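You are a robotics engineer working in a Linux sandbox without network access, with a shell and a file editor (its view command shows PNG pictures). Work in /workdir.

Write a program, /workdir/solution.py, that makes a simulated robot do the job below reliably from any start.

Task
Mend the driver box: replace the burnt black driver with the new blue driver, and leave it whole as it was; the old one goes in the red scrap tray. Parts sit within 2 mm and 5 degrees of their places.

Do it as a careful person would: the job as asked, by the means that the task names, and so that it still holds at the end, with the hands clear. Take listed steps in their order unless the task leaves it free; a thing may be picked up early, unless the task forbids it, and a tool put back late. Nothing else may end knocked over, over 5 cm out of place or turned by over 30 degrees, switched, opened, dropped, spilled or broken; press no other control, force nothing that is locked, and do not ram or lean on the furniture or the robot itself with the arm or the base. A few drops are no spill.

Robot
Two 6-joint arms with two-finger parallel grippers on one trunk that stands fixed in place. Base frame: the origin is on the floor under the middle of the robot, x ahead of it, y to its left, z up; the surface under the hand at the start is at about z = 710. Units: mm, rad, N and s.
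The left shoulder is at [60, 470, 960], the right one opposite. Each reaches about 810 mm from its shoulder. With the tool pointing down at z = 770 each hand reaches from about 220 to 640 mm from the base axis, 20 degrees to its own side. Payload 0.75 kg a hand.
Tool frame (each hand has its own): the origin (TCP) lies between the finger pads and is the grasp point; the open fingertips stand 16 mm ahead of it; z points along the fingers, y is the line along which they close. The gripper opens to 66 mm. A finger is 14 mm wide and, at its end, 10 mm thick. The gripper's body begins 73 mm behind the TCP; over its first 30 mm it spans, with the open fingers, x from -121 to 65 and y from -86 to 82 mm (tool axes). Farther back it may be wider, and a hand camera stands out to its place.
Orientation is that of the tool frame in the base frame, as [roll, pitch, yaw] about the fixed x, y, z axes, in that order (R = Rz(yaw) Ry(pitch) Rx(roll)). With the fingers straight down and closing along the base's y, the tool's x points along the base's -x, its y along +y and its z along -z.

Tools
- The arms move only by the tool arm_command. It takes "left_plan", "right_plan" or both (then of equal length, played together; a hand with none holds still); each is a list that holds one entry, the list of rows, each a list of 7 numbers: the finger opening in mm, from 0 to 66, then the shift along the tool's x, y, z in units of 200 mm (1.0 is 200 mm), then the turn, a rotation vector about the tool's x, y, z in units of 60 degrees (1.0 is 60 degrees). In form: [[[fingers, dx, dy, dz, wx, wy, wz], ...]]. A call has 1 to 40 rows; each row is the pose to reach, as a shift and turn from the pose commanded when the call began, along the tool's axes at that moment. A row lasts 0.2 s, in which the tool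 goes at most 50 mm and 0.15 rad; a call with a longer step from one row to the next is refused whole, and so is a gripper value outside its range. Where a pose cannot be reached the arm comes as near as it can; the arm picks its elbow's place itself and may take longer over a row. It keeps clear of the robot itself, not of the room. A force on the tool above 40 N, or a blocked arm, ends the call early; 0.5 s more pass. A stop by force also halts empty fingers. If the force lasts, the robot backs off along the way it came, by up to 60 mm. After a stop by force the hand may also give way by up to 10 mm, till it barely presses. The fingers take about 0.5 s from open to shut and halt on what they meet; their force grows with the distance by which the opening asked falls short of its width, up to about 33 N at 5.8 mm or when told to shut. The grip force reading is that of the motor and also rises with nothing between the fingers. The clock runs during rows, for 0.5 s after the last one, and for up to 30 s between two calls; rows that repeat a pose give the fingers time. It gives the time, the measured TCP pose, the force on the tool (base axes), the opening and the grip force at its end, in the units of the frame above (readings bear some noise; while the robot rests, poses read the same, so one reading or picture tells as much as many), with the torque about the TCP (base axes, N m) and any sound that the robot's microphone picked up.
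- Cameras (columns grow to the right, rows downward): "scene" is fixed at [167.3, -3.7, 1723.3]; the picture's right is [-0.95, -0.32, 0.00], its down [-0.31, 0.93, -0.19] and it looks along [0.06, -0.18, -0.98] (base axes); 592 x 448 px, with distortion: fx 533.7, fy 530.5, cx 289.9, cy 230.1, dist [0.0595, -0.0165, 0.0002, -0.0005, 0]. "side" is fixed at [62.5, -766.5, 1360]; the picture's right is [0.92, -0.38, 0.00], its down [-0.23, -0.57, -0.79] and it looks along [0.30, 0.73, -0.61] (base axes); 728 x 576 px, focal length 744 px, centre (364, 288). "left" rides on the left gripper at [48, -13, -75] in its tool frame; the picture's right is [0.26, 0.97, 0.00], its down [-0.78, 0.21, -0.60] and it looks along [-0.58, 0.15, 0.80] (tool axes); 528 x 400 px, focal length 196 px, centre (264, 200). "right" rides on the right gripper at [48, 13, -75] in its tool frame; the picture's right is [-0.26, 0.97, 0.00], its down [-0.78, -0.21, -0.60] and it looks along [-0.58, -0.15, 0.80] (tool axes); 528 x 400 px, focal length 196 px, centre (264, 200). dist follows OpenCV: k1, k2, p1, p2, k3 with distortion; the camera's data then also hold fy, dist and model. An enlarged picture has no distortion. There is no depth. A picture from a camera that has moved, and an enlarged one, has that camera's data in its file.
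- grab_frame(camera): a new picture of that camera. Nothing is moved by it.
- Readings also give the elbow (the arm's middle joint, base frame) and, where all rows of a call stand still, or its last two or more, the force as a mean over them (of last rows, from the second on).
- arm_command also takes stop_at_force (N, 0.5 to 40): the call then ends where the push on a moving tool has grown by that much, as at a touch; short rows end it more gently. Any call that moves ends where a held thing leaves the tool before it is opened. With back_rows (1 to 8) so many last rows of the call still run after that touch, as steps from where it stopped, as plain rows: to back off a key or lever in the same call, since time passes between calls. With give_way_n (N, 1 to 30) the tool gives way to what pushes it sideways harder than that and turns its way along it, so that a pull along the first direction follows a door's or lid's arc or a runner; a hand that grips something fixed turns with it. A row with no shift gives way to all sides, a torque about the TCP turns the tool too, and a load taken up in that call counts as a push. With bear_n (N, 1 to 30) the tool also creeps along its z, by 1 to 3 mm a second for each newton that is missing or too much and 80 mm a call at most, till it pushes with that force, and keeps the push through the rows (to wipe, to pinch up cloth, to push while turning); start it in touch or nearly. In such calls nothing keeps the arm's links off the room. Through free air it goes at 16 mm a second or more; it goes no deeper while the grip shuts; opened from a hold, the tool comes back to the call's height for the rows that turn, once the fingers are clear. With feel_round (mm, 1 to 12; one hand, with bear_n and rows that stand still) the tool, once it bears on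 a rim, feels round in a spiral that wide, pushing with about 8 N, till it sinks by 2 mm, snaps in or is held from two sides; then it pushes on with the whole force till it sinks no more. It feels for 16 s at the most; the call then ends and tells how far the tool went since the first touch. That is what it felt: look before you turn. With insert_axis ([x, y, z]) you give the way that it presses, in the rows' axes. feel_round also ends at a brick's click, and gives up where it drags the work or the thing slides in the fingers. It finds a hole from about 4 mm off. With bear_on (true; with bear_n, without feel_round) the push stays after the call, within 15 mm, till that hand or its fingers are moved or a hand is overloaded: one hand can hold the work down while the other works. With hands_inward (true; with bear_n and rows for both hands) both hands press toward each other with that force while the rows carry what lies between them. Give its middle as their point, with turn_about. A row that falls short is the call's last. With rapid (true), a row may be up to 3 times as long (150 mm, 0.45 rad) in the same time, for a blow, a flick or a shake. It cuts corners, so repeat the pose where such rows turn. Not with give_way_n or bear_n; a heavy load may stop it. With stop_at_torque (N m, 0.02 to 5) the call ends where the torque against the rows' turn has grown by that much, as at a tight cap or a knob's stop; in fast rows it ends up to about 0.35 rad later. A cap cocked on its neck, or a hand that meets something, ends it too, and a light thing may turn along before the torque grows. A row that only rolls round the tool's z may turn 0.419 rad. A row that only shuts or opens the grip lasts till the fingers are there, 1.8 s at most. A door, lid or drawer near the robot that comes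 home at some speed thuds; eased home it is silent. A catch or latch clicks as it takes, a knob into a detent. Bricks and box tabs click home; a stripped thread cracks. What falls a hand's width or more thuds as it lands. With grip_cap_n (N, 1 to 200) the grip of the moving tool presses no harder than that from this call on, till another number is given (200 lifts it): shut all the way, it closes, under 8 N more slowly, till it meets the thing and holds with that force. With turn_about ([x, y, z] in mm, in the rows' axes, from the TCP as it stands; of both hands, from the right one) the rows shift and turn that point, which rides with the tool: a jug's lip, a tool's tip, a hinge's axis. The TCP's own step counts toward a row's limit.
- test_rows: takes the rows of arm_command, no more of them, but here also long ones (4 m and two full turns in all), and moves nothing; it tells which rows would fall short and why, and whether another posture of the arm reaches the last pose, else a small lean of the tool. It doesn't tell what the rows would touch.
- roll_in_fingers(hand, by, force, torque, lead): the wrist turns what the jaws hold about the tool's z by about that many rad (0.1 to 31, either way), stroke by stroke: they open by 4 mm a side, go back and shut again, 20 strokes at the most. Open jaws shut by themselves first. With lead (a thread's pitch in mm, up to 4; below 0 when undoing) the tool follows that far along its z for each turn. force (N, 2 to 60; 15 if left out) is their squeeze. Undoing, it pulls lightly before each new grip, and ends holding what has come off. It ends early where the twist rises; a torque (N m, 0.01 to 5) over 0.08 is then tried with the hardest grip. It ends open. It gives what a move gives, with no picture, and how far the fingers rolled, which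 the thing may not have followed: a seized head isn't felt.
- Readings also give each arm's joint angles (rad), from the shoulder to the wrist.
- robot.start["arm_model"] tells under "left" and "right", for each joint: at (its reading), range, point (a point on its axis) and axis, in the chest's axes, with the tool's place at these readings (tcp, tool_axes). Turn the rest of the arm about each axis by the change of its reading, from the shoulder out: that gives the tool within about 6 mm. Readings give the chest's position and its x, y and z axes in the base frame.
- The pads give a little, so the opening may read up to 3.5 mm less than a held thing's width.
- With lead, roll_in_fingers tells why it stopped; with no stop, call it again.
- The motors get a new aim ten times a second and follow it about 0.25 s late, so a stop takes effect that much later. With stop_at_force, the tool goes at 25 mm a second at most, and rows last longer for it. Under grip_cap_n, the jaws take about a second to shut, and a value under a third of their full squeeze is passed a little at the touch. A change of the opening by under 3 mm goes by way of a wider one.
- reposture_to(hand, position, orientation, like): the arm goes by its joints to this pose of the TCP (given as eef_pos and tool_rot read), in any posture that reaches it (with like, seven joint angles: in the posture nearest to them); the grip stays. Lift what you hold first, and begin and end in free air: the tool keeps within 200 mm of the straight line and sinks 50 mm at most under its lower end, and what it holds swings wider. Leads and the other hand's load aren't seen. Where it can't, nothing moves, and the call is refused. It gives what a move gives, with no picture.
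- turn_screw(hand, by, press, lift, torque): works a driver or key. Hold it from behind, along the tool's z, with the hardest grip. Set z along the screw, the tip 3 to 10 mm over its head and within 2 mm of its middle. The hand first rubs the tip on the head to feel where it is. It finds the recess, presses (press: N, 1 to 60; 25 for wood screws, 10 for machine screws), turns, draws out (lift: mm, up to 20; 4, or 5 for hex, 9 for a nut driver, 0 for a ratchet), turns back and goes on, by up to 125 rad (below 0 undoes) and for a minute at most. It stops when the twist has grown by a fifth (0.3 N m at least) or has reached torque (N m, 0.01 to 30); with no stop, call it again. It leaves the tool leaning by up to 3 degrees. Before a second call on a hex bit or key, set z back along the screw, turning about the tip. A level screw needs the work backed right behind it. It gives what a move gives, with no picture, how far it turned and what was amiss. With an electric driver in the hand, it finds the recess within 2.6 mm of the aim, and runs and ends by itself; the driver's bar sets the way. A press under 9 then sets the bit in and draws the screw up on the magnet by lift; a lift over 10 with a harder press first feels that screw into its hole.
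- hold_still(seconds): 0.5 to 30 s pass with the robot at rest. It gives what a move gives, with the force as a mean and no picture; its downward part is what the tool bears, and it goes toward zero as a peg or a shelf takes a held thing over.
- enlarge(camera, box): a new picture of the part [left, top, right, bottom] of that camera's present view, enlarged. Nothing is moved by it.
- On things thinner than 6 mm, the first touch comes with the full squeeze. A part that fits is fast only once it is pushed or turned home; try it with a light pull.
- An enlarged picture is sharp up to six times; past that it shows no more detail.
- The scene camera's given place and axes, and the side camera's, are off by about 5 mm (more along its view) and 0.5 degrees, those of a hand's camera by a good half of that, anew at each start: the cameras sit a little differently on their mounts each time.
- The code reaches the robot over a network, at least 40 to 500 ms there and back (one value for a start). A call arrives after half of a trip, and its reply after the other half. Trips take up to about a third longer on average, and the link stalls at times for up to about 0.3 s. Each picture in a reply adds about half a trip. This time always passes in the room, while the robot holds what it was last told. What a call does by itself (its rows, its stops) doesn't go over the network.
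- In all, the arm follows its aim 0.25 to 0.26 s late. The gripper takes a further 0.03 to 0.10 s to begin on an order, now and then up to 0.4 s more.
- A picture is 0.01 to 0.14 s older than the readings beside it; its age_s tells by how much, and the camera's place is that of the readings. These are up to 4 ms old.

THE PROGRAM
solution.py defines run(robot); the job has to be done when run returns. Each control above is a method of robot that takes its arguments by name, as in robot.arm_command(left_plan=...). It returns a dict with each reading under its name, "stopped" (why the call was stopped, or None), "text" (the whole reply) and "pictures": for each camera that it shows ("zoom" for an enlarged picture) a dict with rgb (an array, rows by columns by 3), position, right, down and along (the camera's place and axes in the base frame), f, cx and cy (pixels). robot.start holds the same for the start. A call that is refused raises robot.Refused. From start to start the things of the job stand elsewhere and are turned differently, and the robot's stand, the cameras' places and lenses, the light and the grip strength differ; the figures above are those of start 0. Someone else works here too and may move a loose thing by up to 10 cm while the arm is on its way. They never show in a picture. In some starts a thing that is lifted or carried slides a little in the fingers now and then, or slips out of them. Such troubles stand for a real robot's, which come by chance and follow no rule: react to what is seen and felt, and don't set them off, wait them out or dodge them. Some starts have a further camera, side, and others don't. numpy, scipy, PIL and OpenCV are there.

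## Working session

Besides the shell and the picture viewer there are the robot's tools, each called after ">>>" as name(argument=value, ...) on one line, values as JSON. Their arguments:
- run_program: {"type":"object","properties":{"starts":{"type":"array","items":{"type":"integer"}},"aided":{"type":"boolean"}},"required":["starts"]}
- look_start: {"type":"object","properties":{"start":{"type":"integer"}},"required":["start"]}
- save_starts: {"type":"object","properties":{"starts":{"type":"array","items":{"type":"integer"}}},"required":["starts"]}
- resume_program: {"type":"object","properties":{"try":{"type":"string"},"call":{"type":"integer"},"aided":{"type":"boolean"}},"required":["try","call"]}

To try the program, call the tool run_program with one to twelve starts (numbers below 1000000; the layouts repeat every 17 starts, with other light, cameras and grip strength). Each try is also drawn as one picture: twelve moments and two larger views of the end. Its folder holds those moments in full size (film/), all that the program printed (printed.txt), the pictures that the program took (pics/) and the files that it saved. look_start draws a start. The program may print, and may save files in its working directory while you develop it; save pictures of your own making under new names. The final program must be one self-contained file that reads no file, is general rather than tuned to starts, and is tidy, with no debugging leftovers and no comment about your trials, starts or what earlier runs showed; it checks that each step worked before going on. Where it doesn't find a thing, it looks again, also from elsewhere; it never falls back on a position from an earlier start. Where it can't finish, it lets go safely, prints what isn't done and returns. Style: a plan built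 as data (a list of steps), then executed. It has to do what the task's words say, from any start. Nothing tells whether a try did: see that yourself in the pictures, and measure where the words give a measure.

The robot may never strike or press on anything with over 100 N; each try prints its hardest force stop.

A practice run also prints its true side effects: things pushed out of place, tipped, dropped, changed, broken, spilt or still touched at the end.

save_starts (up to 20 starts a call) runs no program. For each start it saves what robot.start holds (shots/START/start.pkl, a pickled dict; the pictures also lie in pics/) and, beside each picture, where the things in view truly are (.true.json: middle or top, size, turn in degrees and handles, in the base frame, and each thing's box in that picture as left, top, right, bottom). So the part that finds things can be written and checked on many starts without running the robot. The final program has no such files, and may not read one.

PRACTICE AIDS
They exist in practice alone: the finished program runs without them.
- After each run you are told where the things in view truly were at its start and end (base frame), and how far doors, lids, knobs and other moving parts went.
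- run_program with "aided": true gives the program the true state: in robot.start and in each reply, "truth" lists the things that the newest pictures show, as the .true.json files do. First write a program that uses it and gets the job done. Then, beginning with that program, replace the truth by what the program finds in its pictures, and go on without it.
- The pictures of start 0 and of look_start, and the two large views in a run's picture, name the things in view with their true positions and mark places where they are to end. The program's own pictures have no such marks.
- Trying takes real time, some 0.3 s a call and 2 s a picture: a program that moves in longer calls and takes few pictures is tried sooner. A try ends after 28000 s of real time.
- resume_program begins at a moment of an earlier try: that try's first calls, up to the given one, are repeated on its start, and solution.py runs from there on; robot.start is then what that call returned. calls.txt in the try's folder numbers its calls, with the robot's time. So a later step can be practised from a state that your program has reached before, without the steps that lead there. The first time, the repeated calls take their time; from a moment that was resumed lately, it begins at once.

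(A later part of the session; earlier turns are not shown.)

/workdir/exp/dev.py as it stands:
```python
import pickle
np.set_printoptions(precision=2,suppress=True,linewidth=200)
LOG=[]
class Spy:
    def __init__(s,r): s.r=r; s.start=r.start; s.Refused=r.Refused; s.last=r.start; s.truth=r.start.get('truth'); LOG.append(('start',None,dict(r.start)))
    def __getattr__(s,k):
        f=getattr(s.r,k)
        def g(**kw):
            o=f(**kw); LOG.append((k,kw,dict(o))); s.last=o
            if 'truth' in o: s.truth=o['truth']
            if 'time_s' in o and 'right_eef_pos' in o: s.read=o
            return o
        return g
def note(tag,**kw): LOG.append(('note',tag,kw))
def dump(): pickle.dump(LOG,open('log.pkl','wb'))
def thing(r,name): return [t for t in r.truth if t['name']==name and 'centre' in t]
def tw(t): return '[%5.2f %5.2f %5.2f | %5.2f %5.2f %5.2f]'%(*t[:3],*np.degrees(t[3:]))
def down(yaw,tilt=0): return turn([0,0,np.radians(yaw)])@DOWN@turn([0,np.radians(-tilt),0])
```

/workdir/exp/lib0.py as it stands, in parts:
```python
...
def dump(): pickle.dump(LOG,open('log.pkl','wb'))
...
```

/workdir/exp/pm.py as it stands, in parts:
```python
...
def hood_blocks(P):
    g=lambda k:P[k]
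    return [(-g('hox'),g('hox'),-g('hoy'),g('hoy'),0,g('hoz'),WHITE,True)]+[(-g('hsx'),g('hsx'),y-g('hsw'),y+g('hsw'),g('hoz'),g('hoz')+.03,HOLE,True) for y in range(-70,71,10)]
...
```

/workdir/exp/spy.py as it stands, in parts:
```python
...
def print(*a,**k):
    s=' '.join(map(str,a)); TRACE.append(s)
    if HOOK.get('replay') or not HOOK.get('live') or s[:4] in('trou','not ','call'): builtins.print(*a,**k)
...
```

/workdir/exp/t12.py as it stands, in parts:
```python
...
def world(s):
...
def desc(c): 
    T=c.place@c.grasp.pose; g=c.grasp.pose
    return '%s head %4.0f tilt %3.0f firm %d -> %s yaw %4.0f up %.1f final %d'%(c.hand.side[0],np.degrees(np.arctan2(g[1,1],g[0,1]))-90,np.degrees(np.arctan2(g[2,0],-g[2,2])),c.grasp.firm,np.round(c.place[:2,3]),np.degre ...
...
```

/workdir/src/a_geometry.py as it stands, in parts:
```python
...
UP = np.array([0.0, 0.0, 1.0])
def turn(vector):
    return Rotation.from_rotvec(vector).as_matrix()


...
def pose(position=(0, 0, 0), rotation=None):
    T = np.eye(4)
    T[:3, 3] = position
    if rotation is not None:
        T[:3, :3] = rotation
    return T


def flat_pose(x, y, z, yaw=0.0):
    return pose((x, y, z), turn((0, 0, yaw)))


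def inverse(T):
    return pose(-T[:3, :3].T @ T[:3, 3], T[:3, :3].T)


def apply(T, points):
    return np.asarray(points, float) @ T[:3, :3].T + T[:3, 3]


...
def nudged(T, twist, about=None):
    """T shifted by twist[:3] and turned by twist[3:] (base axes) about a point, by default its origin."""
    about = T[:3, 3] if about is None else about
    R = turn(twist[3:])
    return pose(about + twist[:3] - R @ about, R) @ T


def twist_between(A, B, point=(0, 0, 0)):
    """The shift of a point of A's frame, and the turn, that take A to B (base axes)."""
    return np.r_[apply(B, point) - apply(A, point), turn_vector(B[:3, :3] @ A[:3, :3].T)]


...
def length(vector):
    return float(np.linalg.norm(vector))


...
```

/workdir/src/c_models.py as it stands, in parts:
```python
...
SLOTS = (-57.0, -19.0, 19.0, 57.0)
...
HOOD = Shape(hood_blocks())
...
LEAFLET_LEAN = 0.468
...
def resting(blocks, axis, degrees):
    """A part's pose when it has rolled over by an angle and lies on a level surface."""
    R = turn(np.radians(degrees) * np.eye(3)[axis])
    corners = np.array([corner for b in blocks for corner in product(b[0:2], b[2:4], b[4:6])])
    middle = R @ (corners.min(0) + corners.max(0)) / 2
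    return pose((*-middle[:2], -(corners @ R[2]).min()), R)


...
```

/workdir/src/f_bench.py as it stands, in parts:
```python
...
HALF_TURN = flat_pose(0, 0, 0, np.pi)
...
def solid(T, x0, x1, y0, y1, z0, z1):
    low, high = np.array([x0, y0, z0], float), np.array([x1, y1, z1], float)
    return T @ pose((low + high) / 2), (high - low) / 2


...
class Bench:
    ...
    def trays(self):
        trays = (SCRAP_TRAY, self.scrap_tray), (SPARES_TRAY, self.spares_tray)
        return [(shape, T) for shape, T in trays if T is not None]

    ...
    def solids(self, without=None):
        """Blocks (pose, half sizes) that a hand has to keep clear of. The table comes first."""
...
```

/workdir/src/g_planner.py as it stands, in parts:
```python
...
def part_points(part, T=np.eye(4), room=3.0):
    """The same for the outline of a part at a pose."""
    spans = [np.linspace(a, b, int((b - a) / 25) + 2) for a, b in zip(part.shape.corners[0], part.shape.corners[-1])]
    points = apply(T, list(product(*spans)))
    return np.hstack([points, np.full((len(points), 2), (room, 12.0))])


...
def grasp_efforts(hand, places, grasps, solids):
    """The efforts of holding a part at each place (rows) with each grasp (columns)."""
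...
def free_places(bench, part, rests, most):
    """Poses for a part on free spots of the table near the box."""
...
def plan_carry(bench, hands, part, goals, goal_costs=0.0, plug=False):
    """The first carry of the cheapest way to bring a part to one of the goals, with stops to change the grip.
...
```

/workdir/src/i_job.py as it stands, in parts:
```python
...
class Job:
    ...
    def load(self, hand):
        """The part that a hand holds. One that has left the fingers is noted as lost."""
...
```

View /workdir/runs/040_start242/film.png

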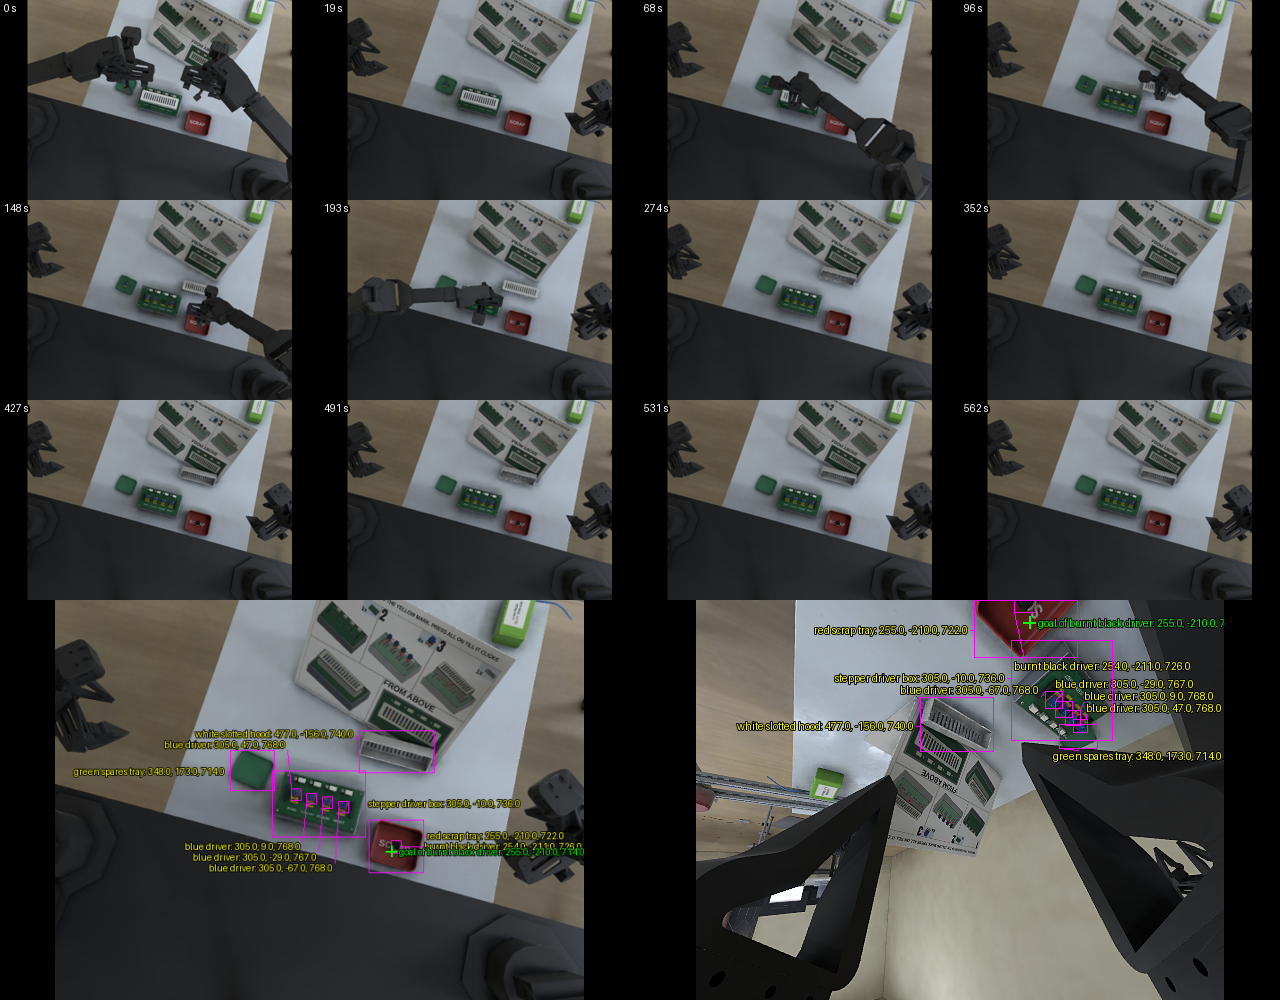

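```bash
cd /workdir && cat exp/ld.py exp/t12.py exp/rp.py; ls shots | head -30; python -c "import mujoco" ; grep -l "held thing left" runs/0*/trace.txt runs/0*/printed.txt | sed 's/\/[a-z]*.txt//' | sort -u | wc -l
```

```text
import pickle,time,glob,sys
for f in sorted(glob.glob('src/[a-z]_*.py'))+['exp/dev.py']: exec(open(f).read())
_s=open('exp/pm.py').read(); exec(_s[_s.index('def draw'):])
exec(open('exp/ld.py').read())
import json
def tru(s):
    T={}
    for f in glob.glob(f'shots/{s}/pics/*.true.json')+glob.glob(f'shots/{s+17}/pics/*.true.json')+glob.glob(f'shots/{s+34}/pics/*.true.json'):
        for t in json.load(open(f))['things']:
            if 'centre' in t and not(t['name']=='blue driver' and t['centre'][2]>750): T[t['name']]=t
    return T
class R: pass
def world(s):
    t=tru(s); r=R(); r.start=pickle.load(open(f'shots/{s}/start.pkl','rb')); H=[Hand(r,k) for k in ('left','right')]; B=Bench()
    P=lambda n,z:flat_pose(*t[n]['centre'][:2],z,np.radians(t[n]['yaw']+90))
    B.box=P('stepper driver box',752); B.scrap_tray=P('red scrap tray',710); B.spares_tray=P('green spares tray',710)
    B.leaflet=P('leaflet',710)@pose((-96,0,0)) if 'leaflet' in t else (flat_pose(610,-30,710,-.15) if s%17==6 else flat_pose(t['blue driver']['centre'][0]+50,0,710))
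    B.spare.pose=P('blue driver',t['blue driver']['foot_top_z'][0])
    if s%17==6: B.spare.pose=flat_pose(548,242,710,np.radians(92))@DRIVER_STOPS[1]
    bx,by=B.box[:2,3]; B.table=np.array([(x,y) for x in np.arange(220,620,35.) for y in np.arange(-455,456,35.) if x>bx-165 and abs(y-by+40)<365])
    return B,H,t
def desc(c): 
    T=c.place@c.grasp.pose; g=c.grasp.pose
    return '%s head %4.0f tilt %3.0f firm %d -> %s yaw %4.0f up %.1f final %d'%(c.hand.side[0],np.degrees(np.arctan2(g[1,1],g[0,1]))-90,np.degrees(np.arctan2(g[2,0],-g[2,2])),c.grasp.firm,np.round(c.place[:2,3]),np.degrees(yaw_of(c.place)),c.place[2,2],c.final)
if __name__=='__main__':
  import sys
  for s in [int(a) for a in sys.argv[1:]] or range(17):
    B,H,t=world(s); t0=time.time(); print('start',s,'leaflet' in t)
    def do(p,goals,costs=0,plug=False):
        for i in range(4):
            try: c=plan_carry(B,H,p,goals,costs,plug)
            except Trouble as e: print('   ',e); return
            print('   ',p.name[:5],desc(c),'| dip margins %.2f %.2f'%tuple(c.hand.chain.most_dip-c.hand.chain.joints(c.hand.as_read(T@c.grasp.pose))[1] for T in (B.pose_of(p),c.place)),'w%.0f tilts %.0f %.0f'%(c.grasp.width,*[np.degrees(np.arcsin((T@c.grasp.pose)[2,0])) for T in (B.pose_of(p),c.place)]),'strain %.2f %.2f'%tuple(c.hand.chain.strain(c.hand.as_read(T@c.grasp.pose)) for T in (B.pose_of(p),c.place))); p.plugged=False; p.pose=B.settled(p,c.place)
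            if c.final: return
    g=free_places(B,B.hood,B.hood.stops[:1],60); d=np.array([length(T[:2,3]-B.spare.pose[:2,3]) for T in g]); 
    do(B.hood,g,np.maximum(0,190-d)/40+np.array([length(T[:2,3]-B.box[:2,3])/300+max(0,170-abs(T[1,3]))/100 for T in g]))
    B.slots=('good',None,'good','good'); B.burnt.home=B.spare.home=pose((0,-19,3)); B.burnt.plugged=True
    do(B.burnt,[B.scrap_tray@flat_pose(x,y,4,a) for x in (-12,0,12) for y in (-15,0,15) for a in np.radians(range(0,360,30))])
    do(B.spare,[B.box@B.spare.home],0,True); B.spare.plugged=True
    do(B.hood,[B.box,B.box@flat_pose(0,0,0,np.pi)],0,True); print('    %.1fs'%(time.time()-t0))
# replay: exec this, set HOOK[...] then replay('runs/x')
import glob,sys
for f in sorted(glob.glob('/workdir/src/[a-z]_*.py'))+['/workdir/exp/spy.py']: exec(open(f).read())
_s=open('/workdir/exp/pm.py').read(); exec(_s[_s.index('def draw'):])
class End(BaseException): pass
class Replay:
    class Refused(Exception): pass
    def __init__(s,d,stop): s.L=pickle.load(open(d+'/log.pkl','rb')); s.start=s.L[0][2]; s.i=0; s.stop=stop
    def __getattr__(s,k):
        def g(**kw):
            s.i+=1
            if s.i>=min(len(s.L),s.stop+1): raise End('end')
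            n,a,o=s.L[s.i]
            if n!=k or a.get('camera')!=kw.get('camera') or set(a)!=set(kw): raise End('diverged at %d: %s vs %s'%(s.i,n,k))
            if isinstance(o,str): raise s.Refused(o)
            return o
        return g
def replay(d,stop=10**6):
    HOOK['replay']=True
    global INJECT,STEPS
    R=Replay(d,stop); INJECT,STEPS=R.L[0][1] or (({'hood':('edge',-8)},(0,1)) if '/019' in d else (INJECT,STEPS))
    try: run(R)
    except End as e: print(e)
0
1
10
11
12
13
14
15
16
17
18
19
2
20
21
22
23
24
25
26
27
28
29
3
30
31
32
33
4
40
30
```

```bash
cd /workdir && for d in $(grep -l "held thing left" runs/0*/trace.txt | sed 's/\/trace.txt//'); do awk -v d=$d '/carry /{c=$0} /\] .*held thing left/{print d, "|", substr(c,1,110); print "      ", substr($0,1,50); w=1} w&&/loose .* True/{print "      ", substr($0,1,120); w=0}' $d/trace.txt; done
```

```text
runs/020_start103 |   130 274.6 carry hood right grasp (0 1 34 y-90 t175) firm True to (456 -51 752 y180 t0) True
          [138] [] stopped in row 5 (right hand): the hel
         147 301.5 loose hood scene True (521 -256 710 y179 t0) [([521.0, -266.0, 727.0], -1.0, 0)]
runs/024_start118 |    93 205.5 carry new driver right grasp (2 0 32 y180 t170) firm True to (318 -77 755 y0 t0) True
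          [99] [] stopped in row 1 (right hand): the held
         103 223.6 loose new driver scene True (316 -72 752 y3 t0) []
runs/026_start121 |    36  83.5 carry hood left grasp (-0 3 33 y90 t175) firm True to (431 196 710 y0 t0) True
          [37] [] stopped in row 16 (left hand): the held
          44 100.7 loose hood scene True (425 194 710 y0 t0) [([420.0, 198.0, 727.0], 0.0, 0)]
runs/026_start123 |    29  74.3 carry hood right grasp (0 -0 32 y90 t180) firm True to (415 -189 710 y180 t0) True
          [30] [] stopped in row 14 (right hand): the hel
          37  92.0 loose hood scene True (423 -188 710 y-179 t0) [([418.0, -184.0, 727.0], 1.0, 0)]
runs/026_start123 |   155 349.0 carry hood right grasp (0 0 34 y90 t180) firm True to (310 -15 752 y180 t0) True
          [164] [] stopped in row 5 (right hand): the hel
         171 385.1 loose hood scene True (420 -191 710 y-179 t0) [([415.0, -187.0, 727.0], 2.0, 0)]
runs/029_start146 |   128 314.6 carry hood left grasp (0 3 34 y-90 t179) firm True to (402 87 752 y180 t0) True
          [129] [] stopped in row 9 (left hand): the held
         135 334.0 loose hood scene True (298 120 710 y164 t0) []
runs/029_start151 |    33  86.7 carry hood right grasp (0 0 34 y90 t179) firm True to (461 -241 710 y0 t0) True
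          [34] [] stopped in row 7 (right hand): the held
          39  97.2 loose hood scene True (362 -72 759 y-1 t10) []
runs/031_start164 |   121 327.9 carry new driver right grasp (-0 -0 31 y0 t165) firm True to (463 -26 755 y-0 t0) True
          [123] [] stopped in row 1 (right hand): the hel
         136 372.7 loose new driver scene True (395 -25 710 y-0 t0) [([385.0, -29.0, 722.0], 0.0, 0)]
runs/031_start164 |   173 460.5 carry hood left grasp (0 4 34 y-91 t155) firm True to (463 -7 752 y-0 t0) True
          [174] [] stopped in row 7 (left hand): the held
         178 471.6 loose hood scene True (528 207 739 y0 t11) [([524.0, 211.0, 727.0], 2.0, 0)]
runs/032_start172 |    19  50.9 carry hood left grasp (-0 -2 34 y-90 t170) firm True to (457 173 710 y180 t0) True
          [30] [] stopped in row 4 (left hand): the held 
          37  92.5 loose hood scene True (359 -12 759 y180 t12) [([365.0, -20.0, 774.0], 0.0, 12)]
runs/032_start172 |    55 139.9 carry hood right grasp (-0 1 32 y-90 t175) firm True to (421 -246 710 y180 t0) True
          [56] [] stopped in row 12 (right hand): the hel
          63 156.8 loose hood scene True (495 -135 758 y-18 t171) [([497.0, -141.0, 741.0], -18.0, 170)]
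runs/033_start158 |    31  84.4 carry hood right grasp (-0 -1 34 y-90 t180) firm True to (512 -206 710 y0 t0) True
          [32] [] stopped in row 13 (right hand): the hel
          41 102.8 loose hood scene True (493 -204 710 y-3 t0) [([490.0, -199.0, 727.0], -3.0, 0)]
runs/033_start171 |   163 457.8 carry hood right grasp (0 -1 34 y90 t175) firm True to (445 -66 752 y0 t0) True
          [164] [] stopped in row 1 (right hand): the hel
         173 476.9 loose hood scene True (516 -268 710 y8 t0) [([526.0, -262.0, 727.0], 8.0, 0)]
runs/034_start160 |    79 243.8 carry burnt driver right grasp (-3 16 12 y11 t90) firm False to (350 -272 720 y-180 t74) True
          [80] [] stopped in row 5 (right hand): the held
         114 383.3 loose burnt driver right True (225 -157 732 y-164 t111) [([397.0, -191.0, 721.0], -12.0, 105)]
runs/034_start172 |   201 640.0 carry hood left grasp (-0 -1 34 y-90 t175) firm True to (351 -2 752 y180 t0) True
          [210] [] stopped in row 5 (left hand): the held
         219 679.5 loose hood scene True (450 173 710 y-179 t0) [([455.0, 165.0, 727.0], 1.0, 0)]
runs/034_start174 |    19  89.4 carry hood right grasp (0 0 34 y90 t180) firm True to (401 -191 710 y180 t0) True
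          [32] [] stopped in row 5 (right hand): the held
          37 147.8 loose hood scene True (297 -17 752 y180 t0) [([305.0, -10.0, 771.0], 0.0, 0)]
runs/034_start174 |   128 403.8 carry new driver left grasp (-1 16 11 y8 t82) firm False to (393 79 721 y150 t100) False
          [137] [] stopped in row 5 (left hand): the held
         145 468.4 loose new driver scene True (302 116 738 y-102 t136) [([308.0, 125.0, 724.0], 78.0, 136)]
runs/035_start174 |    19 102.9 carry hood right grasp (0 0 34 y-90 t180) firm True to (400 -191 710 y0 t0) True
          [28] [] stopped in row 5 (right hand): the held
          37 171.0 loose hood scene True (291 -16 757 y1 t11) [([297.0, -10.0, 774.0], 1.0, 12)]
runs/035_start174 |    58 241.2 carry hood right grasp (-0 -0 34 y-90 t180) firm True to (399 -191 710 y0 t0) True
          [59] [] stopped in row 13 (right hand): the hel
          68 259.6 loose hood scene True (383 -130 710 y4 t0) [([395.0, -124.0, 727.0], 4.0, 0)]
runs/035_start174 |   172 585.1 carry new driver left grasp (-2 -16 11 y-8 t80) firm False to (434 42 721 y0 t100) False
          [173] ['heard: thud'] stopped in row 13 (left h
         178 621.0 loose new driver scene True (396 -12 721 y-8 t100) [([410.0, 6.0, 718.0], 172.0, 100)]
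runs/035_start174 |   245 833.0 carry hood right grasp (0 -1 34 y90 t175) firm True to (294 -16 752 y0 t0) True
          [246] [] stopped in row 1 (right hand): the hel
         255 859.3 loose hood scene True (401 -180 741 y4 t9) [([423.0, -183.0, 727.0], 2.0, 0)]
runs/036_start215 |    91 227.0 carry hood left grasp (0 -5 33 y90 t155) firm True to (460 -9 752 y180 t0) True
          [105] [] stopped in row 5 (left hand): the held
         113 271.7 loose hood scene True (511 269 710 y-178 t0) []
runs/036_start216 |   179 527.4 carry hood left grasp (0 2 34 y-90 t170) firm True to (345 53 752 y0 t0) True
          [187] [] stopped in row 5 (left hand): the held
         196 560.3 loose hood scene True (458 190 710 y0 t0) []
runs/037_start216 |    19  55.1 carry hood left grasp (0 0 34 y90 t180) firm True to (537 333 710 y0 t0) True
          [36] [] stopped in row 5 (left hand): the held 
          42 102.1 loose hood scene True (365 53 752 y1 t0) [([358.0, 40.0, 774.0], 1.0, 3)]
runs/037_start216 |   130 317.0 carry hood left grasp (0 1 35 y-90 t175) firm True to (363 53 752 y0 t0) True
          [131] [] stopped in row 8 (left hand): the held
         138 327.5 loose hood scene True (536 331 710 y-8 t0) [([530.0, 314.0, 727.0], -8.0, 0)]
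runs/038_start171 |    19  89.3 carry hood right grasp (0 -1 34 y90 t175) firm True to (516 -275 710 y0 t0) True
          [29] [] stopped in row 5 (right hand): the held
          37 127.6 loose hood scene True (451 -49 758 y1 t12) [([463.0, -44.0, 774.0], 1.0, 12)]
runs/039_start227 |   171 696.3 carry hood left grasp (0 3 34 y-90 t165) firm True to (452 38 752 y-0 t0) True
          [179] [] stopped in row 6 (left hand): the held
         187 727.3 loose hood scene True (351 174 710 y-30 t0) []
runs/039_start228 |    31  96.6 carry hood right grasp (-0 -0 35 y-90 t175) firm True to (611 -402 710 y-90 t0) True
          [32] [] stopped in row 8 (right hand): the held
          38 109.0 loose hood scene True (391 -65 761 y-0 t10) []
runs/039_start230 |   112 332.4 carry hood right grasp (-0 -1 35 y90 t170) firm True to (437 -57 752 y0 t0) True
          [113] [] stopped in row 8 (right hand): the hel
         120 351.0 loose hood scene True (527 -200 710 y-17 t0) []
runs/039_start230 |   135 421.3 carry hood right grasp (0 -2 32 y90 t170) firm True to (436 -57 752 y0 t0) True
          [136] [] stopped in row 8 (right hand): the hel
         143 441.6 loose hood scene True (523 -197 710 y-7 t0) []
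runs/039_start232 |   124 337.7 carry hood left grasp (0 6 36 y-90 t158) firm True to (460 -12 752 y0 t0) True
          [125] [] stopped in row 8 (left hand): the held
         132 348.3 loose hood scene True (524 199 710 y15 t0) []
```

```bash
cd /workdir && cat > exp/t60.py <<'E'
import sys
exec(open('exp/t12.py').read().split("if __name__")[0])
B,H,t=world(4)
print({k:(v['centre'],v['yaw']) for k,v in t.items()}); print(B.leaflet)
B.slots=('good',)*4; B.spare.pose=None; B.hood.plugged=False
for roll in (110,126,140,-110,-126,-140):
    rest=resting(hood_blocks(),1,roll); B.hood.pose=flat_pose(477,-156,710,np.radians(-1))@rest
    P=part_points(B.hood,room=0)[:,:3]; L=apply(inverse(B.leaflet@pose(rotation=turn((0,LEAFLET_LEAN,0))))@B.hood.pose,P)
    print(roll,'open side dir',-B.hood.pose[:3,2].round(2),'mid z',apply(B.hood.pose,HOOD.middle)[2].round(1),'gap to leaflet',(-L[:,0]).min().round(1))
    try: c=plan_carry(B,H,B.hood,[B.box,B.box@HALF_TURN],0,True); print(desc(c))
    except Trouble as e: print(e)
E
python exp/t60.py
```

```text
{'blue driver': ([348.0, 173.0, 726.0], -99.0), 'white slotted hood': ([305.0, -10.0, 770.0], -90.0), 'burnt black driver': ([305.0, -29.0, 768.0], -90.0), 'green spares tray': ([348.0, 173.0, 714.0], -99.0), 'red scrap tray': ([255.0, -210.0, 722.0], -90.0), 'stepper driver box': ([305.0, -10.0, 736.0], -90.0), 'leaflet': ([631.0, -90.0, 843.0], -108.0)}
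[[  0.95   0.31   0.   539.7 ]
 [ -0.31   0.95   0.   -60.33]
 [  0.     0.     1.   710.  ]
 [  0.     0.     0.     1.  ]]
110 open side dir [-0.94  0.02  0.34] mid z 738.5 gap to leaflet -2.4
no hand can carry the hood from where it is
126 open side dir [-0.81  0.01  0.59] mid z 739.7 gap to leaflet -2.0
no hand can carry the hood from where it is
140 open side dir [-0.64  0.01  0.77] mid z 738.8 gap to leaflet -6.7
r head  -90 tilt -150 firm 0 -> [ 395. -227.] yaw    0 up 0.0 final 0
-110 open side dir [ 0.94 -0.02  0.34] mid z 738.5 gap to leaflet -11.0
r head  -45 tilt 165 firm 0 -> [465.  17.] yaw  180 up 0.0 final 0
-126 open side dir [ 0.81 -0.01  0.59] mid z 739.7 gap to leaflet -10.2
r head  -45 tilt 165 firm 0 -> [465.  17.] yaw  180 up 0.0 final 0
-140 open side dir [ 0.64 -0.01  0.77] mid z 738.8 gap to leaflet -8.6
no hand can carry the hood from where it is
```

```bash
cd /workdir && cat > exp/drop.py <<'E'
# crude rigid-body drops of the hood on the modelled bench -> exp/drops.pkl
import sys
exec(open('exp/t12.py').read().split("if __name__")[0])
def hood_pts():
    xs=np.linspace(-24,24,7); ys=np.linspace(-85,85,23); zs=np.linspace(0,35,5)
    P=[(x,y,35) for x in xs for y in ys]+[(x,y,z) for x in (-24,24) for y in ys for z in zs[:-1]]+[(x,y,z) for x in xs[1:-1] for y in (-85,85) for z in zs[:-1]]
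    return np.array(P,np.float32)
COM=np.array([0,0,23.],np.float32)
def obstacles(B):
    S=[solid(np.eye(4),-500,1500,-999,999,600,710),solid(np.eye(4),-500,180,-999,999,0,830),solid(B.box,-55,55,-100,100,-60,0),solid(B.box,33,43,-70,74,-9,9)]
    S+=[solid(B.box,-6,8,y-6.5,y+6.5,-9,27.7) for y in SLOTS]+[solid(B.box,-12,12,-66,66,-9,13)]
    for sh,T in B.trays(): S+=[solid(T,*np.add(b[:6],(-3,3,-3,3,-20,0))) for b in sh.blocks[:4]]
    S.append(solid(B.leaflet@pose(rotation=turn((0,LEAFLET_LEAN,0))),0,200,-210,210,-50,310))
    return S
def simulate(S,T0,v,w,steps=2600,dt=4e-4):
    P=hood_pts()-COM; N=len(T0); R=T0[:,:3,:3].astype(np.float32).copy(); x=(T0[:,:3,3]+R@COM).astype(np.float32); v=v.astype(np.float32); w=w.astype(np.float32)
    I=np.diag(1/np.array([(P[:,1]**2+P[:,2]**2).mean(),(P[:,0]**2+P[:,2]**2).mean(),(P[:,0]**2+P[:,1]**2).mean()])).astype(np.float32)
    for it in range(steps):
        r=P@R.transpose(0,2,1); p=r+x[:,None]; n_i=[];k_i=[];dep=[];nor=[]
        for T,half in S:
            c=(x-T[:3,3])@T[:3,:3]; ext=np.abs(T[:3,:3].T@R)@np.array([25,86,24.]); near=np.flatnonzero((np.abs(c)<half+ext).all(1))
            if not len(near): continue
            l=(p[near]-T[:3,3].astype(np.float32))@T[:3,:3].astype(np.float32); g=np.abs(l)-half.astype(np.float32); a,b=np.nonzero((g[...,0]<0)&(g[...,1]<0)&(g[...,2]<0))
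            if not len(a): continue
            gg=g[a,b]; ax=gg.argmax(1); n_i.append(near[a]); k_i.append(b); dep.append(-gg.max(1)); nor.append(T[:3,:3].T[ax]*np.sign(l[a,b,ax])[:,None])
        F=np.zeros((N,3)); M=np.zeros((N,3))
        if n_i:
            a,b,d,n=map(np.concatenate,(n_i,k_i,dep,nor)); cnt=np.bincount(a,minlength=N)[a]; rr=r[a,b]; u=v[a]+np.cross(w[a],rr); un=(u*n).sum(1); ut=u-un[:,None]*n
            fn=np.maximum(0,1.5e5*np.minimum(d,4)-250*un)/cnt; sp=np.linalg.norm(ut,axis=1)+1e-6; ft=np.minimum(0.6*fn,900*sp/cnt)
            f=fn[:,None]*n-(ft/sp)[:,None]*ut; np.add.at(F,a,f); np.add.at(M,a,np.cross(rr,f))
        v+=dt*(F+(0,0,-9810)); w+=dt*((R@I@R.transpose(0,2,1))@M[...,None])[...,0]; x+=dt*v
        R=(Rotation.from_rotvec(w*dt).as_matrix()@R).astype(np.float32)
    R=Rotation.from_matrix(R).as_matrix()
    return np.array([pose(a-b@COM,b) for a,b in zip(x,R)]),np.linalg.norm(v,axis=1)
if __name__=='__main__':
  out={}
  for s in range(int(sys.argv[1]),17,2):
    rng=np.random.default_rng(s); B,H,t=world(s); hood=B.hood; t0=time.time()
    g=free_places(B,hood,hood.stops[:1],60); xy=np.array(g)[:,:2,3]; ts,tb=(np.linalg.norm(xy-T[:2,3],axis=1) for T in (B.spare.pose,B.box))
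    c=plan_carry(B,H,hood,g,np.maximum(0,190-ts)/40+tb/300+np.maximum(0,170-abs(xy[:,1]))/100); tw=twist_between(B.box,c.place); tw[5]=(tw[5]+np.pi/2)%np.pi-np.pi/2
    N=80; T0=[];V=[];W=[]
    for k in range(N):
        u=[0,1,rng.random(),rng.random()][k%4]; T=nudged(B.box,tw*u); T[2,3]=(752+rng.uniform(28,60) if u==0 else 710+rng.uniform(15,95) if u==1 else 807+rng.uniform(0,30))
        T0.append(nudged(T,np.r_[rng.normal(0,4,2),0,rng.normal(0,.1,3)])); way=tw[:3]*(1,1,0)/length(tw[:2])
        V.append(rng.normal(0,90,3)*(1,1,.5)+(0<u<1)*way*rng.uniform(-200,200)); W.append(T[:3,:3]@(rng.normal(0,1,3)*(1.5,7,1.5)))
    E,sp=simulate(obstacles(B),np.array(T0),np.array(V),np.array(W)); out[s]=E[sp<30]
    print(s,c.place[:2,3].round(),'settled',(sp<30).sum(),'upright',(E[:,2,2]>.99).sum(),'%.0fs'%(time.time()-t0),flush=True)
  pickle.dump(out,open('exp/drops%s.pkl'%sys.argv[1],'wb'))
E
export OMP_NUM_THREADS=1 OPENBLAS_NUM_THREADS=1; python exp/drop.py 0 & python exp/drop.py 1; wait
```

```text
1 [ 535. -280.] settled 79 upright 39 18s
0 [ 430. -245.] settled 79 upright 37 18s
3 [ 430. -175.] settled 80 upright 38 17s
2 [465. 175.] settled 78 upright 37 17s
5 [ 500. -210.] settled 78 upright 43 17s
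4 [ 395. -175.] settled 79 upright 42 18s
7 [ 465. -280.] settled 80 upright 33 17s
6 [360. 175.] settled 79 upright 32 17s
9 [ 570. -245.] settled 78 upright 39 16s
8 [ 570. -245.] settled 79 upright 34 17s
11 [500. 210.] settled 80 upright 35 16s
10 [290. 105.] settled 79 upright 39 16s
13 [ 535. -315.] settled 78 upright 34 18s
12 [ 430. -175.] settled 80 upright 44 18s
15 [ 430. -280.] settled 79 upright 34 20s
14 [ 500. -210.] settled 78 upright 34 20s
16 [ 430. -175.] settled 80 upright 45 18s
```

```bash
cd /workdir && cat > exp/t61.py <<'E'
# planner on simulated hood landings: first-carry feasibility only
import sys
exec(open('exp/t12.py').read().split("if __name__")[0])
D=pickle.load(open('exp/drops%s.pkl'%sys.argv[1],'rb')); bad=[]; n=0
def roll_of(T):
    y=T[:3,1]; side=np.cross(y,UP); side/=length(side); up=np.cross(side,y)
    return np.degrees(np.arctan2(T[:3,2]@side,T[:3,2]@up)),np.degrees(np.arcsin(y[2]))
for s,E in D.items():
    B,H,t=world(s); B.slots=('good',)*4; B.spare.pose=None; B.hood.plugged=False
    for T in E:
        B.hood.pose=T; n+=1; G=B.hood.grasps+(hood_pinches(T) if 'hood_pinches' in globals() else [])
        c=min(grasp_efforts(h,[T],G,B.solids(B.hood)).min() for h in H)
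        if not np.isfinite(c):
            bad.append((s,T)); m=apply(T,HOOD.middle); pts=part_points(B.hood,room=0)[:,:3]
            S=B.solids(B.hood); names=['table','platform','box','box']+['drv']*8+['red']*5+['green']*5+['leaflet']
            gap={}
            for nm,(A,half) in zip(names,S): gap[nm]=min(gap.get(nm,99),(np.abs(apply(inverse(A)@T,pts))-half).max(1).min())
            print(s,'mid',m.round(),'rel',(m-B.box[:3,3]).round()[:2],'yaw %.0f roll %.0f pitch %.0f'%((np.degrees(np.arctan2(-T[0,1],T[1,1]))+90)%180-90,*roll_of(T)),{k:round(v) for k,v in gap.items() if v<12 and k!='table'})
print(len(bad),'of',n); pickle.dump(bad,open('exp/bad%s.pkl'%sys.argv[1],'wb'))
E
export OMP_NUM_THREADS=1 OPENBLAS_NUM_THREADS=1; python exp/t61.py 0 > /tmp/a0 & python exp/t61.py 1 > /tmp/a1; wait; cat /tmp/a0 /tmp/a1 | sed 's/np.float64//g' | cut -c1-130
```

```text
0 mid [ 218. -115.  734.] rel [-87. -55.] yaw 9 roll 90 pitch 0 {'platform': 3, 'box': 8, 'red': 0}
0 mid [215. -74. 727.] rel [-90. -14.] yaw -3 roll -180 pitch 0 {'platform': 1, 'box': 6}
0 mid [413. -25. 727.] rel [108.  35.] yaw 21 roll -180 pitch -0 {'box': 5, 'leaflet': -1}
0 mid [ 440. -151.  727.] rel [135. -91.] yaw 15 roll -180 pitch -0 {'leaflet': 7}
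0 mid [ 453. -156.  727.] rel [148. -96.] yaw 13 roll 180 pitch 0 {'leaflet': 0}
0 mid [213. -67. 727.] rel [-92.  -7.] yaw -2 roll 180 pitch 0 {'platform': 1, 'box': 8}
0 mid [208. -61. 727.] rel [-97.  -1.] yaw -2 roll -180 pitch -0 {'platform': -5}
0 mid [213. -73. 727.] rel [-92. -13.] yaw 5 roll -180 pitch -0 {'platform': -2, 'box': 5}
2 mid [260.  -1. 727.] rel [-95.   9.] yaw 5 roll -180 pitch -0 {'box': 8}
2 mid [239.  -0. 727.] rel [-116.   10.] yaw -7 roll 180 pitch 0 {}
2 mid [259. -18. 727.] rel [-96.  -8.] yaw -1 roll -180 pitch 0 {}
2 mid [259.  30. 727.] rel [-96.  40.] yaw 3 roll -180 pitch -0 {'box': 12}
2 mid [266.  -6. 727.] rel [-89.   4.] yaw 0 roll 180 pitch -0 {'box': 8}
4 mid [212.   1. 727.] rel [-93.  11.] yaw -1 roll 180 pitch 0 {'platform': 0, 'box': 11}
4 mid [228. -52. 734.] rel [-77. -42.] yaw 4 roll 90 pitch 0 {'box': 0}
4 mid [212. -31. 727.] rel [-93. -21.] yaw 4 roll -180 pitch 0 {'platform': -3, 'box': 6}
6 mid [373.  47. 727.] rel [-82.   7.] yaw 1 roll -180 pitch 0 {'box': 1}
8 mid [593. -48. 727.] rel [138.  12.] yaw 2 roll -0 pitch 0 {}
8 mid [ 635. -237.  727.] rel [ 180. -177.] yaw -3 roll 180 pitch -0 {'leaflet': -1}
8 mid [ 508. -153.  760.] rel [ 53. -93.] yaw 17 roll 20 pitch 19 {'box': -4, 'drv': 0}
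8 mid [369. -66. 727.] rel [-86.  -6.] yaw 2 roll 180 pitch 0 {'box': 3}
8 mid [ 607. -153.  727.] rel [152. -93.] yaw 20 roll -180 pitch -0 {'leaflet': 0}
8 mid [ 516. -103.  750.] rel [ 61. -43.] yaw -3 roll 61 pitch 7 {'box': -12}
8 mid [365. -69. 727.] rel [-90.  -9.] yaw 2 roll -180 pitch -0 {'box': 7}
8 mid [370. -60. 740.] rel [-85.  -0.] yaw -0 roll 122 pitch -0 {'box': 0}
8 mid [575. -68. 727.] rel [120.  -8.] yaw 23 roll -180 pitch 0 {'box': 9}
10 mid [263.  78. 727.] rel [-142.  -12.] yaw 2 roll 180 pitch -0 {}
10 mid [327. 107. 739.] rel [-78.  17.] yaw 0 roll 119 pitch -0 {'box': 0}
10 mid [316.  97. 727.] rel [-89.   7.] yaw -2 roll -180 pitch -0 {'box': 6}
10 mid [234. 155. 727.] rel [-171.   65.] yaw -16 roll -180 pitch 0 {'platform': 2}
10 mid [317. 119. 727.] rel [-88.  29.] yaw -1 roll 180 pitch -0 {'box': 7}
10 mid [265.  94. 727.] rel [-140.    4.] yaw 4 roll 180 pitch -0 {}
10 mid [237. 117. 727.] rel [-168.   27.] yaw -5 roll -180 pitch 0 {}
10 mid [322.  95. 727.] rel [-83.   5.] yaw -1 roll -0 pitch 0 {'box': 2}
10 mid [201. 110. 734.] rel [-204.   20.] yaw -0 roll 90 pitch 0 {'platform': -1}
12 mid [266.  19. 727.] rel [-89. -21.] yaw 3 roll -180 pitch -0 {'box': 5}
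12 mid [ 488. -188.  727.] rel [ 133. -228.] yaw -8 roll 180 pitch -0 {'leaflet': -2}
12 mid [262.  24. 727.] rel [-93. -16.] yaw 1 roll -180 pitch -0 {}
12 mid [221.  42. 727.] rel [-134.    2.] yaw -4 roll 0 pitch -0 {'platform': 6}
14 mid [ 533. -221.  727.] rel [ 128. -161.] yaw 1 roll 180 pitch -0 {'leaflet': -1}
14 mid [496. -67. 727.] rel [91. -7.] yaw -1 roll -180 pitch -0 {'box': 10}
14 mid [ 534. -209.  727.] rel [ 129. -149.] yaw 0 roll 180 pitch -0 {'leaflet': -1}
14 mid [ 535. -119.  727.] rel [130. -59.] yaw 2 roll 180 pitch 0 {'leaflet': -2}
14 mid [ 532. -152.  727.] rel [127. -92.] yaw -1 roll -180 pitch -0 {'leaflet': 3}
14 mid [ 535. -182.  727.] rel [ 130. -122.] yaw 1 roll 180 pitch 0 {'leaflet': -2}
14 mid [538. -57. 727.] rel [133.   3.] yaw -0 roll 0 pitch 0 {'leaflet': -1}
14 mid [ 537. -197.  727.] rel [ 132. -137.] yaw -1 roll 180 pitch -0 {'leaflet': -2}
14 mid [529. -85. 727.] rel [124. -25.] yaw 3 roll 180 pitch -0 {'leaflet': 1}
14 mid [ 535. -188.  727.] rel [ 130. -128.] yaw -1 roll -180 pitch -0 {'leaflet': 0}
14 mid [ 534. -209.  727.] rel [ 129. -149.] yaw -3 roll 180 pitch 0 {'leaflet': -1}
14 mid [ 525. -200.  740.] rel [ 120. -140.] yaw 19 roll 129 pitch -0 {'box': 9, 'leaflet': -10}
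14 mid [ 531. -156.  727.] rel [126. -96.] yaw -5 roll -180 pitch 0 {'leaflet': 0}
14 mid [ 529. -143.  727.] rel [124. -83.] yaw 6 roll -180 pitch -0 {'leaflet': -2}
14 mid [ 529. -216.  727.] rel [ 124. -156.] yaw -6 roll -0 pitch 0 {'leaflet': -2}
14 mid [ 532. -172.  727.] rel [ 127. -112.] yaw -5 roll 180 pitch 0 {'leaflet': -2}
14 mid [ 529. -134.  727.] rel [124. -74.] yaw 3 roll -180 pitch 0 {'leaflet': 1}
16 mid [216. -63. 727.] rel [-89.  -3.] yaw -7 roll -180 pitch 0 {'platform': -3, 'box': -1}
16 mid [226. -27. 734.] rel [-79.  33.] yaw -5 roll 90 pitch -0 {'box': 0}
16 mid [199. -69. 734.] rel [-106.   -9.] yaw -0 roll 90 pitch 0 {'platform': -4}
16 mid [ 478. -146.  727.] rel [173. -86.] yaw 1 roll 180 pitch 0 {'leaflet': 0}
16 mid [222. -61. 727.] rel [-83.  -1.] yaw -2 roll -180 pitch -0 {'platform': 10, 'box': 0}
16 mid [473. -76. 727.] rel [168. -16.] yaw 4 roll -0 pitch -0 {'leaflet': 2}
62 of 711
1 mid [577. -77. 727.] rel [122. -17.] yaw 1 roll -180 pitch -0 {'leaflet': -1}
1 mid [516. -97. 753.] rel [ 61. -37.] yaw -2 roll 62 pitch 10 {'box': -12}
1 mid [576. -82. 727.] rel [121. -22.] yaw -2 roll 0 pitch 0 {'leaflet': -2}
1 mid [578. -52. 727.] rel [123.   8.] yaw -1 roll -0 pitch -0 {'leaflet': -1}
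1 mid [ 574. -119.  727.] rel [119. -59.] yaw 2 roll -180 pitch -0 {'leaflet': 1}
1 mid [370. -45. 727.] rel [-85.  15.] yaw 2 roll 180 pitch 0 {'box': 3}
1 mid [579. -85. 727.] rel [124. -25.] yaw -0 roll 180 pitch 0 {'leaflet': -2}
3 mid [221.  73. 727.] rel [-84.  33.] yaw 1 roll -180 pitch -0 {'platform': 10, 'box': 2}
3 mid [391.  53. 727.] rel [86. 13.] yaw -0 roll 180 pitch 0 {'box': 6}
3 mid [210.  25. 727.] rel [-95. -15.] yaw 3 roll -180 pitch -0 {'platform': -4, 'box': 11}
3 mid [213.  60. 727.] rel [-92.  20.] yaw -0 roll -180 pitch -0 {'platform': 4}
3 mid [204.  51. 734.] rel [-101.   11.] yaw -2 roll 90 pitch -0 {'platform': -1}
3 mid [220. -49. 742.] rel [-85. -89.] yaw 2 roll -6 pitch -8 {'platform': 7, 'box': 3, 'red': 0}
3 mid [216.  45. 727.] rel [-89.   5.] yaw -3 roll -180 pitch 0 {'platform': 2, 'box': 5}
7 mid [ 509. -156.  727.] rel [104. -96.] yaw -1 roll 180 pitch 0 {'leaflet': -2}
7 mid [ 514. -233.  727.] rel [ 109. -173.] yaw 1 roll 180 pitch -0 {'leaflet': -2}
7 mid [324. -86. 727.] rel [-81. -26.] yaw -1 roll -180 pitch 0 {'box': -1}
7 mid [ 509. -101.  727.] rel [104. -41.] yaw 1 roll 180 pitch -0 {'leaflet': -1}
7 mid [ 508. -174.  727.] rel [ 103. -114.] yaw -2 roll -180 pitch -0 {'leaflet': -2}
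7 mid [511. -91. 727.] rel [106. -31.] yaw 1 roll 180 pitch 0 {'leaflet': -2}
7 mid [ 507. -189.  727.] rel [ 102. -129.] yaw -1 roll 180 pitch -0 {'leaflet': 1}
7 mid [ 506. -116.  727.] rel [101. -56.] yaw 4 roll 180 pitch 0 {'leaflet': -1}
7 mid [508. -87. 727.] rel [103. -27.] yaw 1 roll 180 pitch 0 {'leaflet': 0}
7 mid [ 512. -157.  727.] rel [107. -97.] yaw 1 roll 180 pitch 0 {'leaflet': -2}
7 mid [ 510. -199.  728.] rel [ 105. -139.] yaw -2 roll -180 pitch -0 {'leaflet': -3}
9 mid [583. -65. 727.] rel [128.  -5.] yaw 10 roll -0 pitch -0 {'leaflet': 3}
9 mid [369. -67. 727.] rel [-86.  -7.] yaw 1 roll 180 pitch -0 {'box': 5}
9 mid [ 596. -156.  727.] rel [141. -96.] yaw 18 roll -180 pitch -0 {}
9 mid [ 618. -176.  727.] rel [ 163. -116.] yaw 6 roll -180 pitch -0 {'leaflet': 0}
9 mid [ 643. -232.  727.] rel [ 188. -172.] yaw 17 roll 180 pitch 0 {'leaflet': 5}
9 mid [ 577. -102.  727.] rel [122. -42.] yaw 27 roll 180 pitch -0 {'box': 7, 'leaflet': 10}
9 mid [ 589. -102.  727.] rel [134. -42.] yaw 21 roll 180 pitch -0 {'leaflet': 9}
9 mid [ 612. -175.  727.] rel [ 157. -115.] yaw 19 roll -180 pitch -0 {'leaflet': 11}
9 mid [ 607. -176.  727.] rel [ 152. -116.] yaw 27 roll -180 pitch 0 {'leaflet': 8}
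9 mid [ 590. -106.  727.] rel [135. -46.] yaw 14 roll -180 pitch -0 {'leaflet': 8}
9 mid [ 626. -198.  727.] rel [ 171. -138.] yaw 15 roll -180 pitch -0 {'leaflet': 7}
11 mid [371. -39. 727.] rel [-84. -29.] yaw 2 roll 180 pitch 0 {'box': 2}
11 mid [583.  87. 727.] rel [128.  97.] yaw -21 roll 180 pitch -0 {}
11 mid [602.  71. 727.] rel [147.  81.] yaw -22 roll 180 pitch -0 {'leaflet': 4}
11 mid [592.   5. 727.] rel [137.  15.] yaw -3 roll 0 pitch 0 {}
13 mid [ 576. -136.  727.] rel [121. -26.] yaw -2 roll 180 pitch -0 {'leaflet': 0}
13 mid [ 592. -122.  740.] rel [137. -12.] yaw 0 roll 126 pitch 0 {'leaflet': -6}
13 mid [ 579. -144.  727.] rel [124. -34.] yaw -1 roll -180 pitch 0 {'leaflet': -2}
13 mid [ 364. -101.  727.] rel [-91.   9.] yaw -2 roll 180 pitch 0 {'box': 8}
13 mid [574. -94. 734.] rel [119.  16.] yaw 8 roll -90 pitch 0 {'leaflet': 1}
15 mid [474. -86. 727.] rel [119. -26.] yaw -3 roll 180 pitch -0 {'leaflet': 3}
15 mid [ 478. -107.  727.] rel [123. -47.] yaw -3 roll 180 pitch -0 {'leaflet': -2}
15 mid [227. -24. 734.] rel [-128.   36.] yaw -2 roll 90 pitch 0 {}
15 mid [253. -56. 727.] rel [-102.    4.] yaw -12 roll 180 pitch -0 {'box': 4}
15 mid [276. -99. 727.] rel [-79. -39.] yaw 0 roll 180 pitch 0 {'box': -1}
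15 mid [477. -57. 727.] rel [122.   3.] yaw -5 roll -0 pitch 0 {'leaflet': -1}
15 mid [270. -36. 727.] rel [-85.  24.] yaw -2 roll 180 pitch -0 {'box': 3}
15 mid [259. -59. 727.] rel [-96.   1.] yaw 3 roll 180 pitch -0 {}
53 of 632
```

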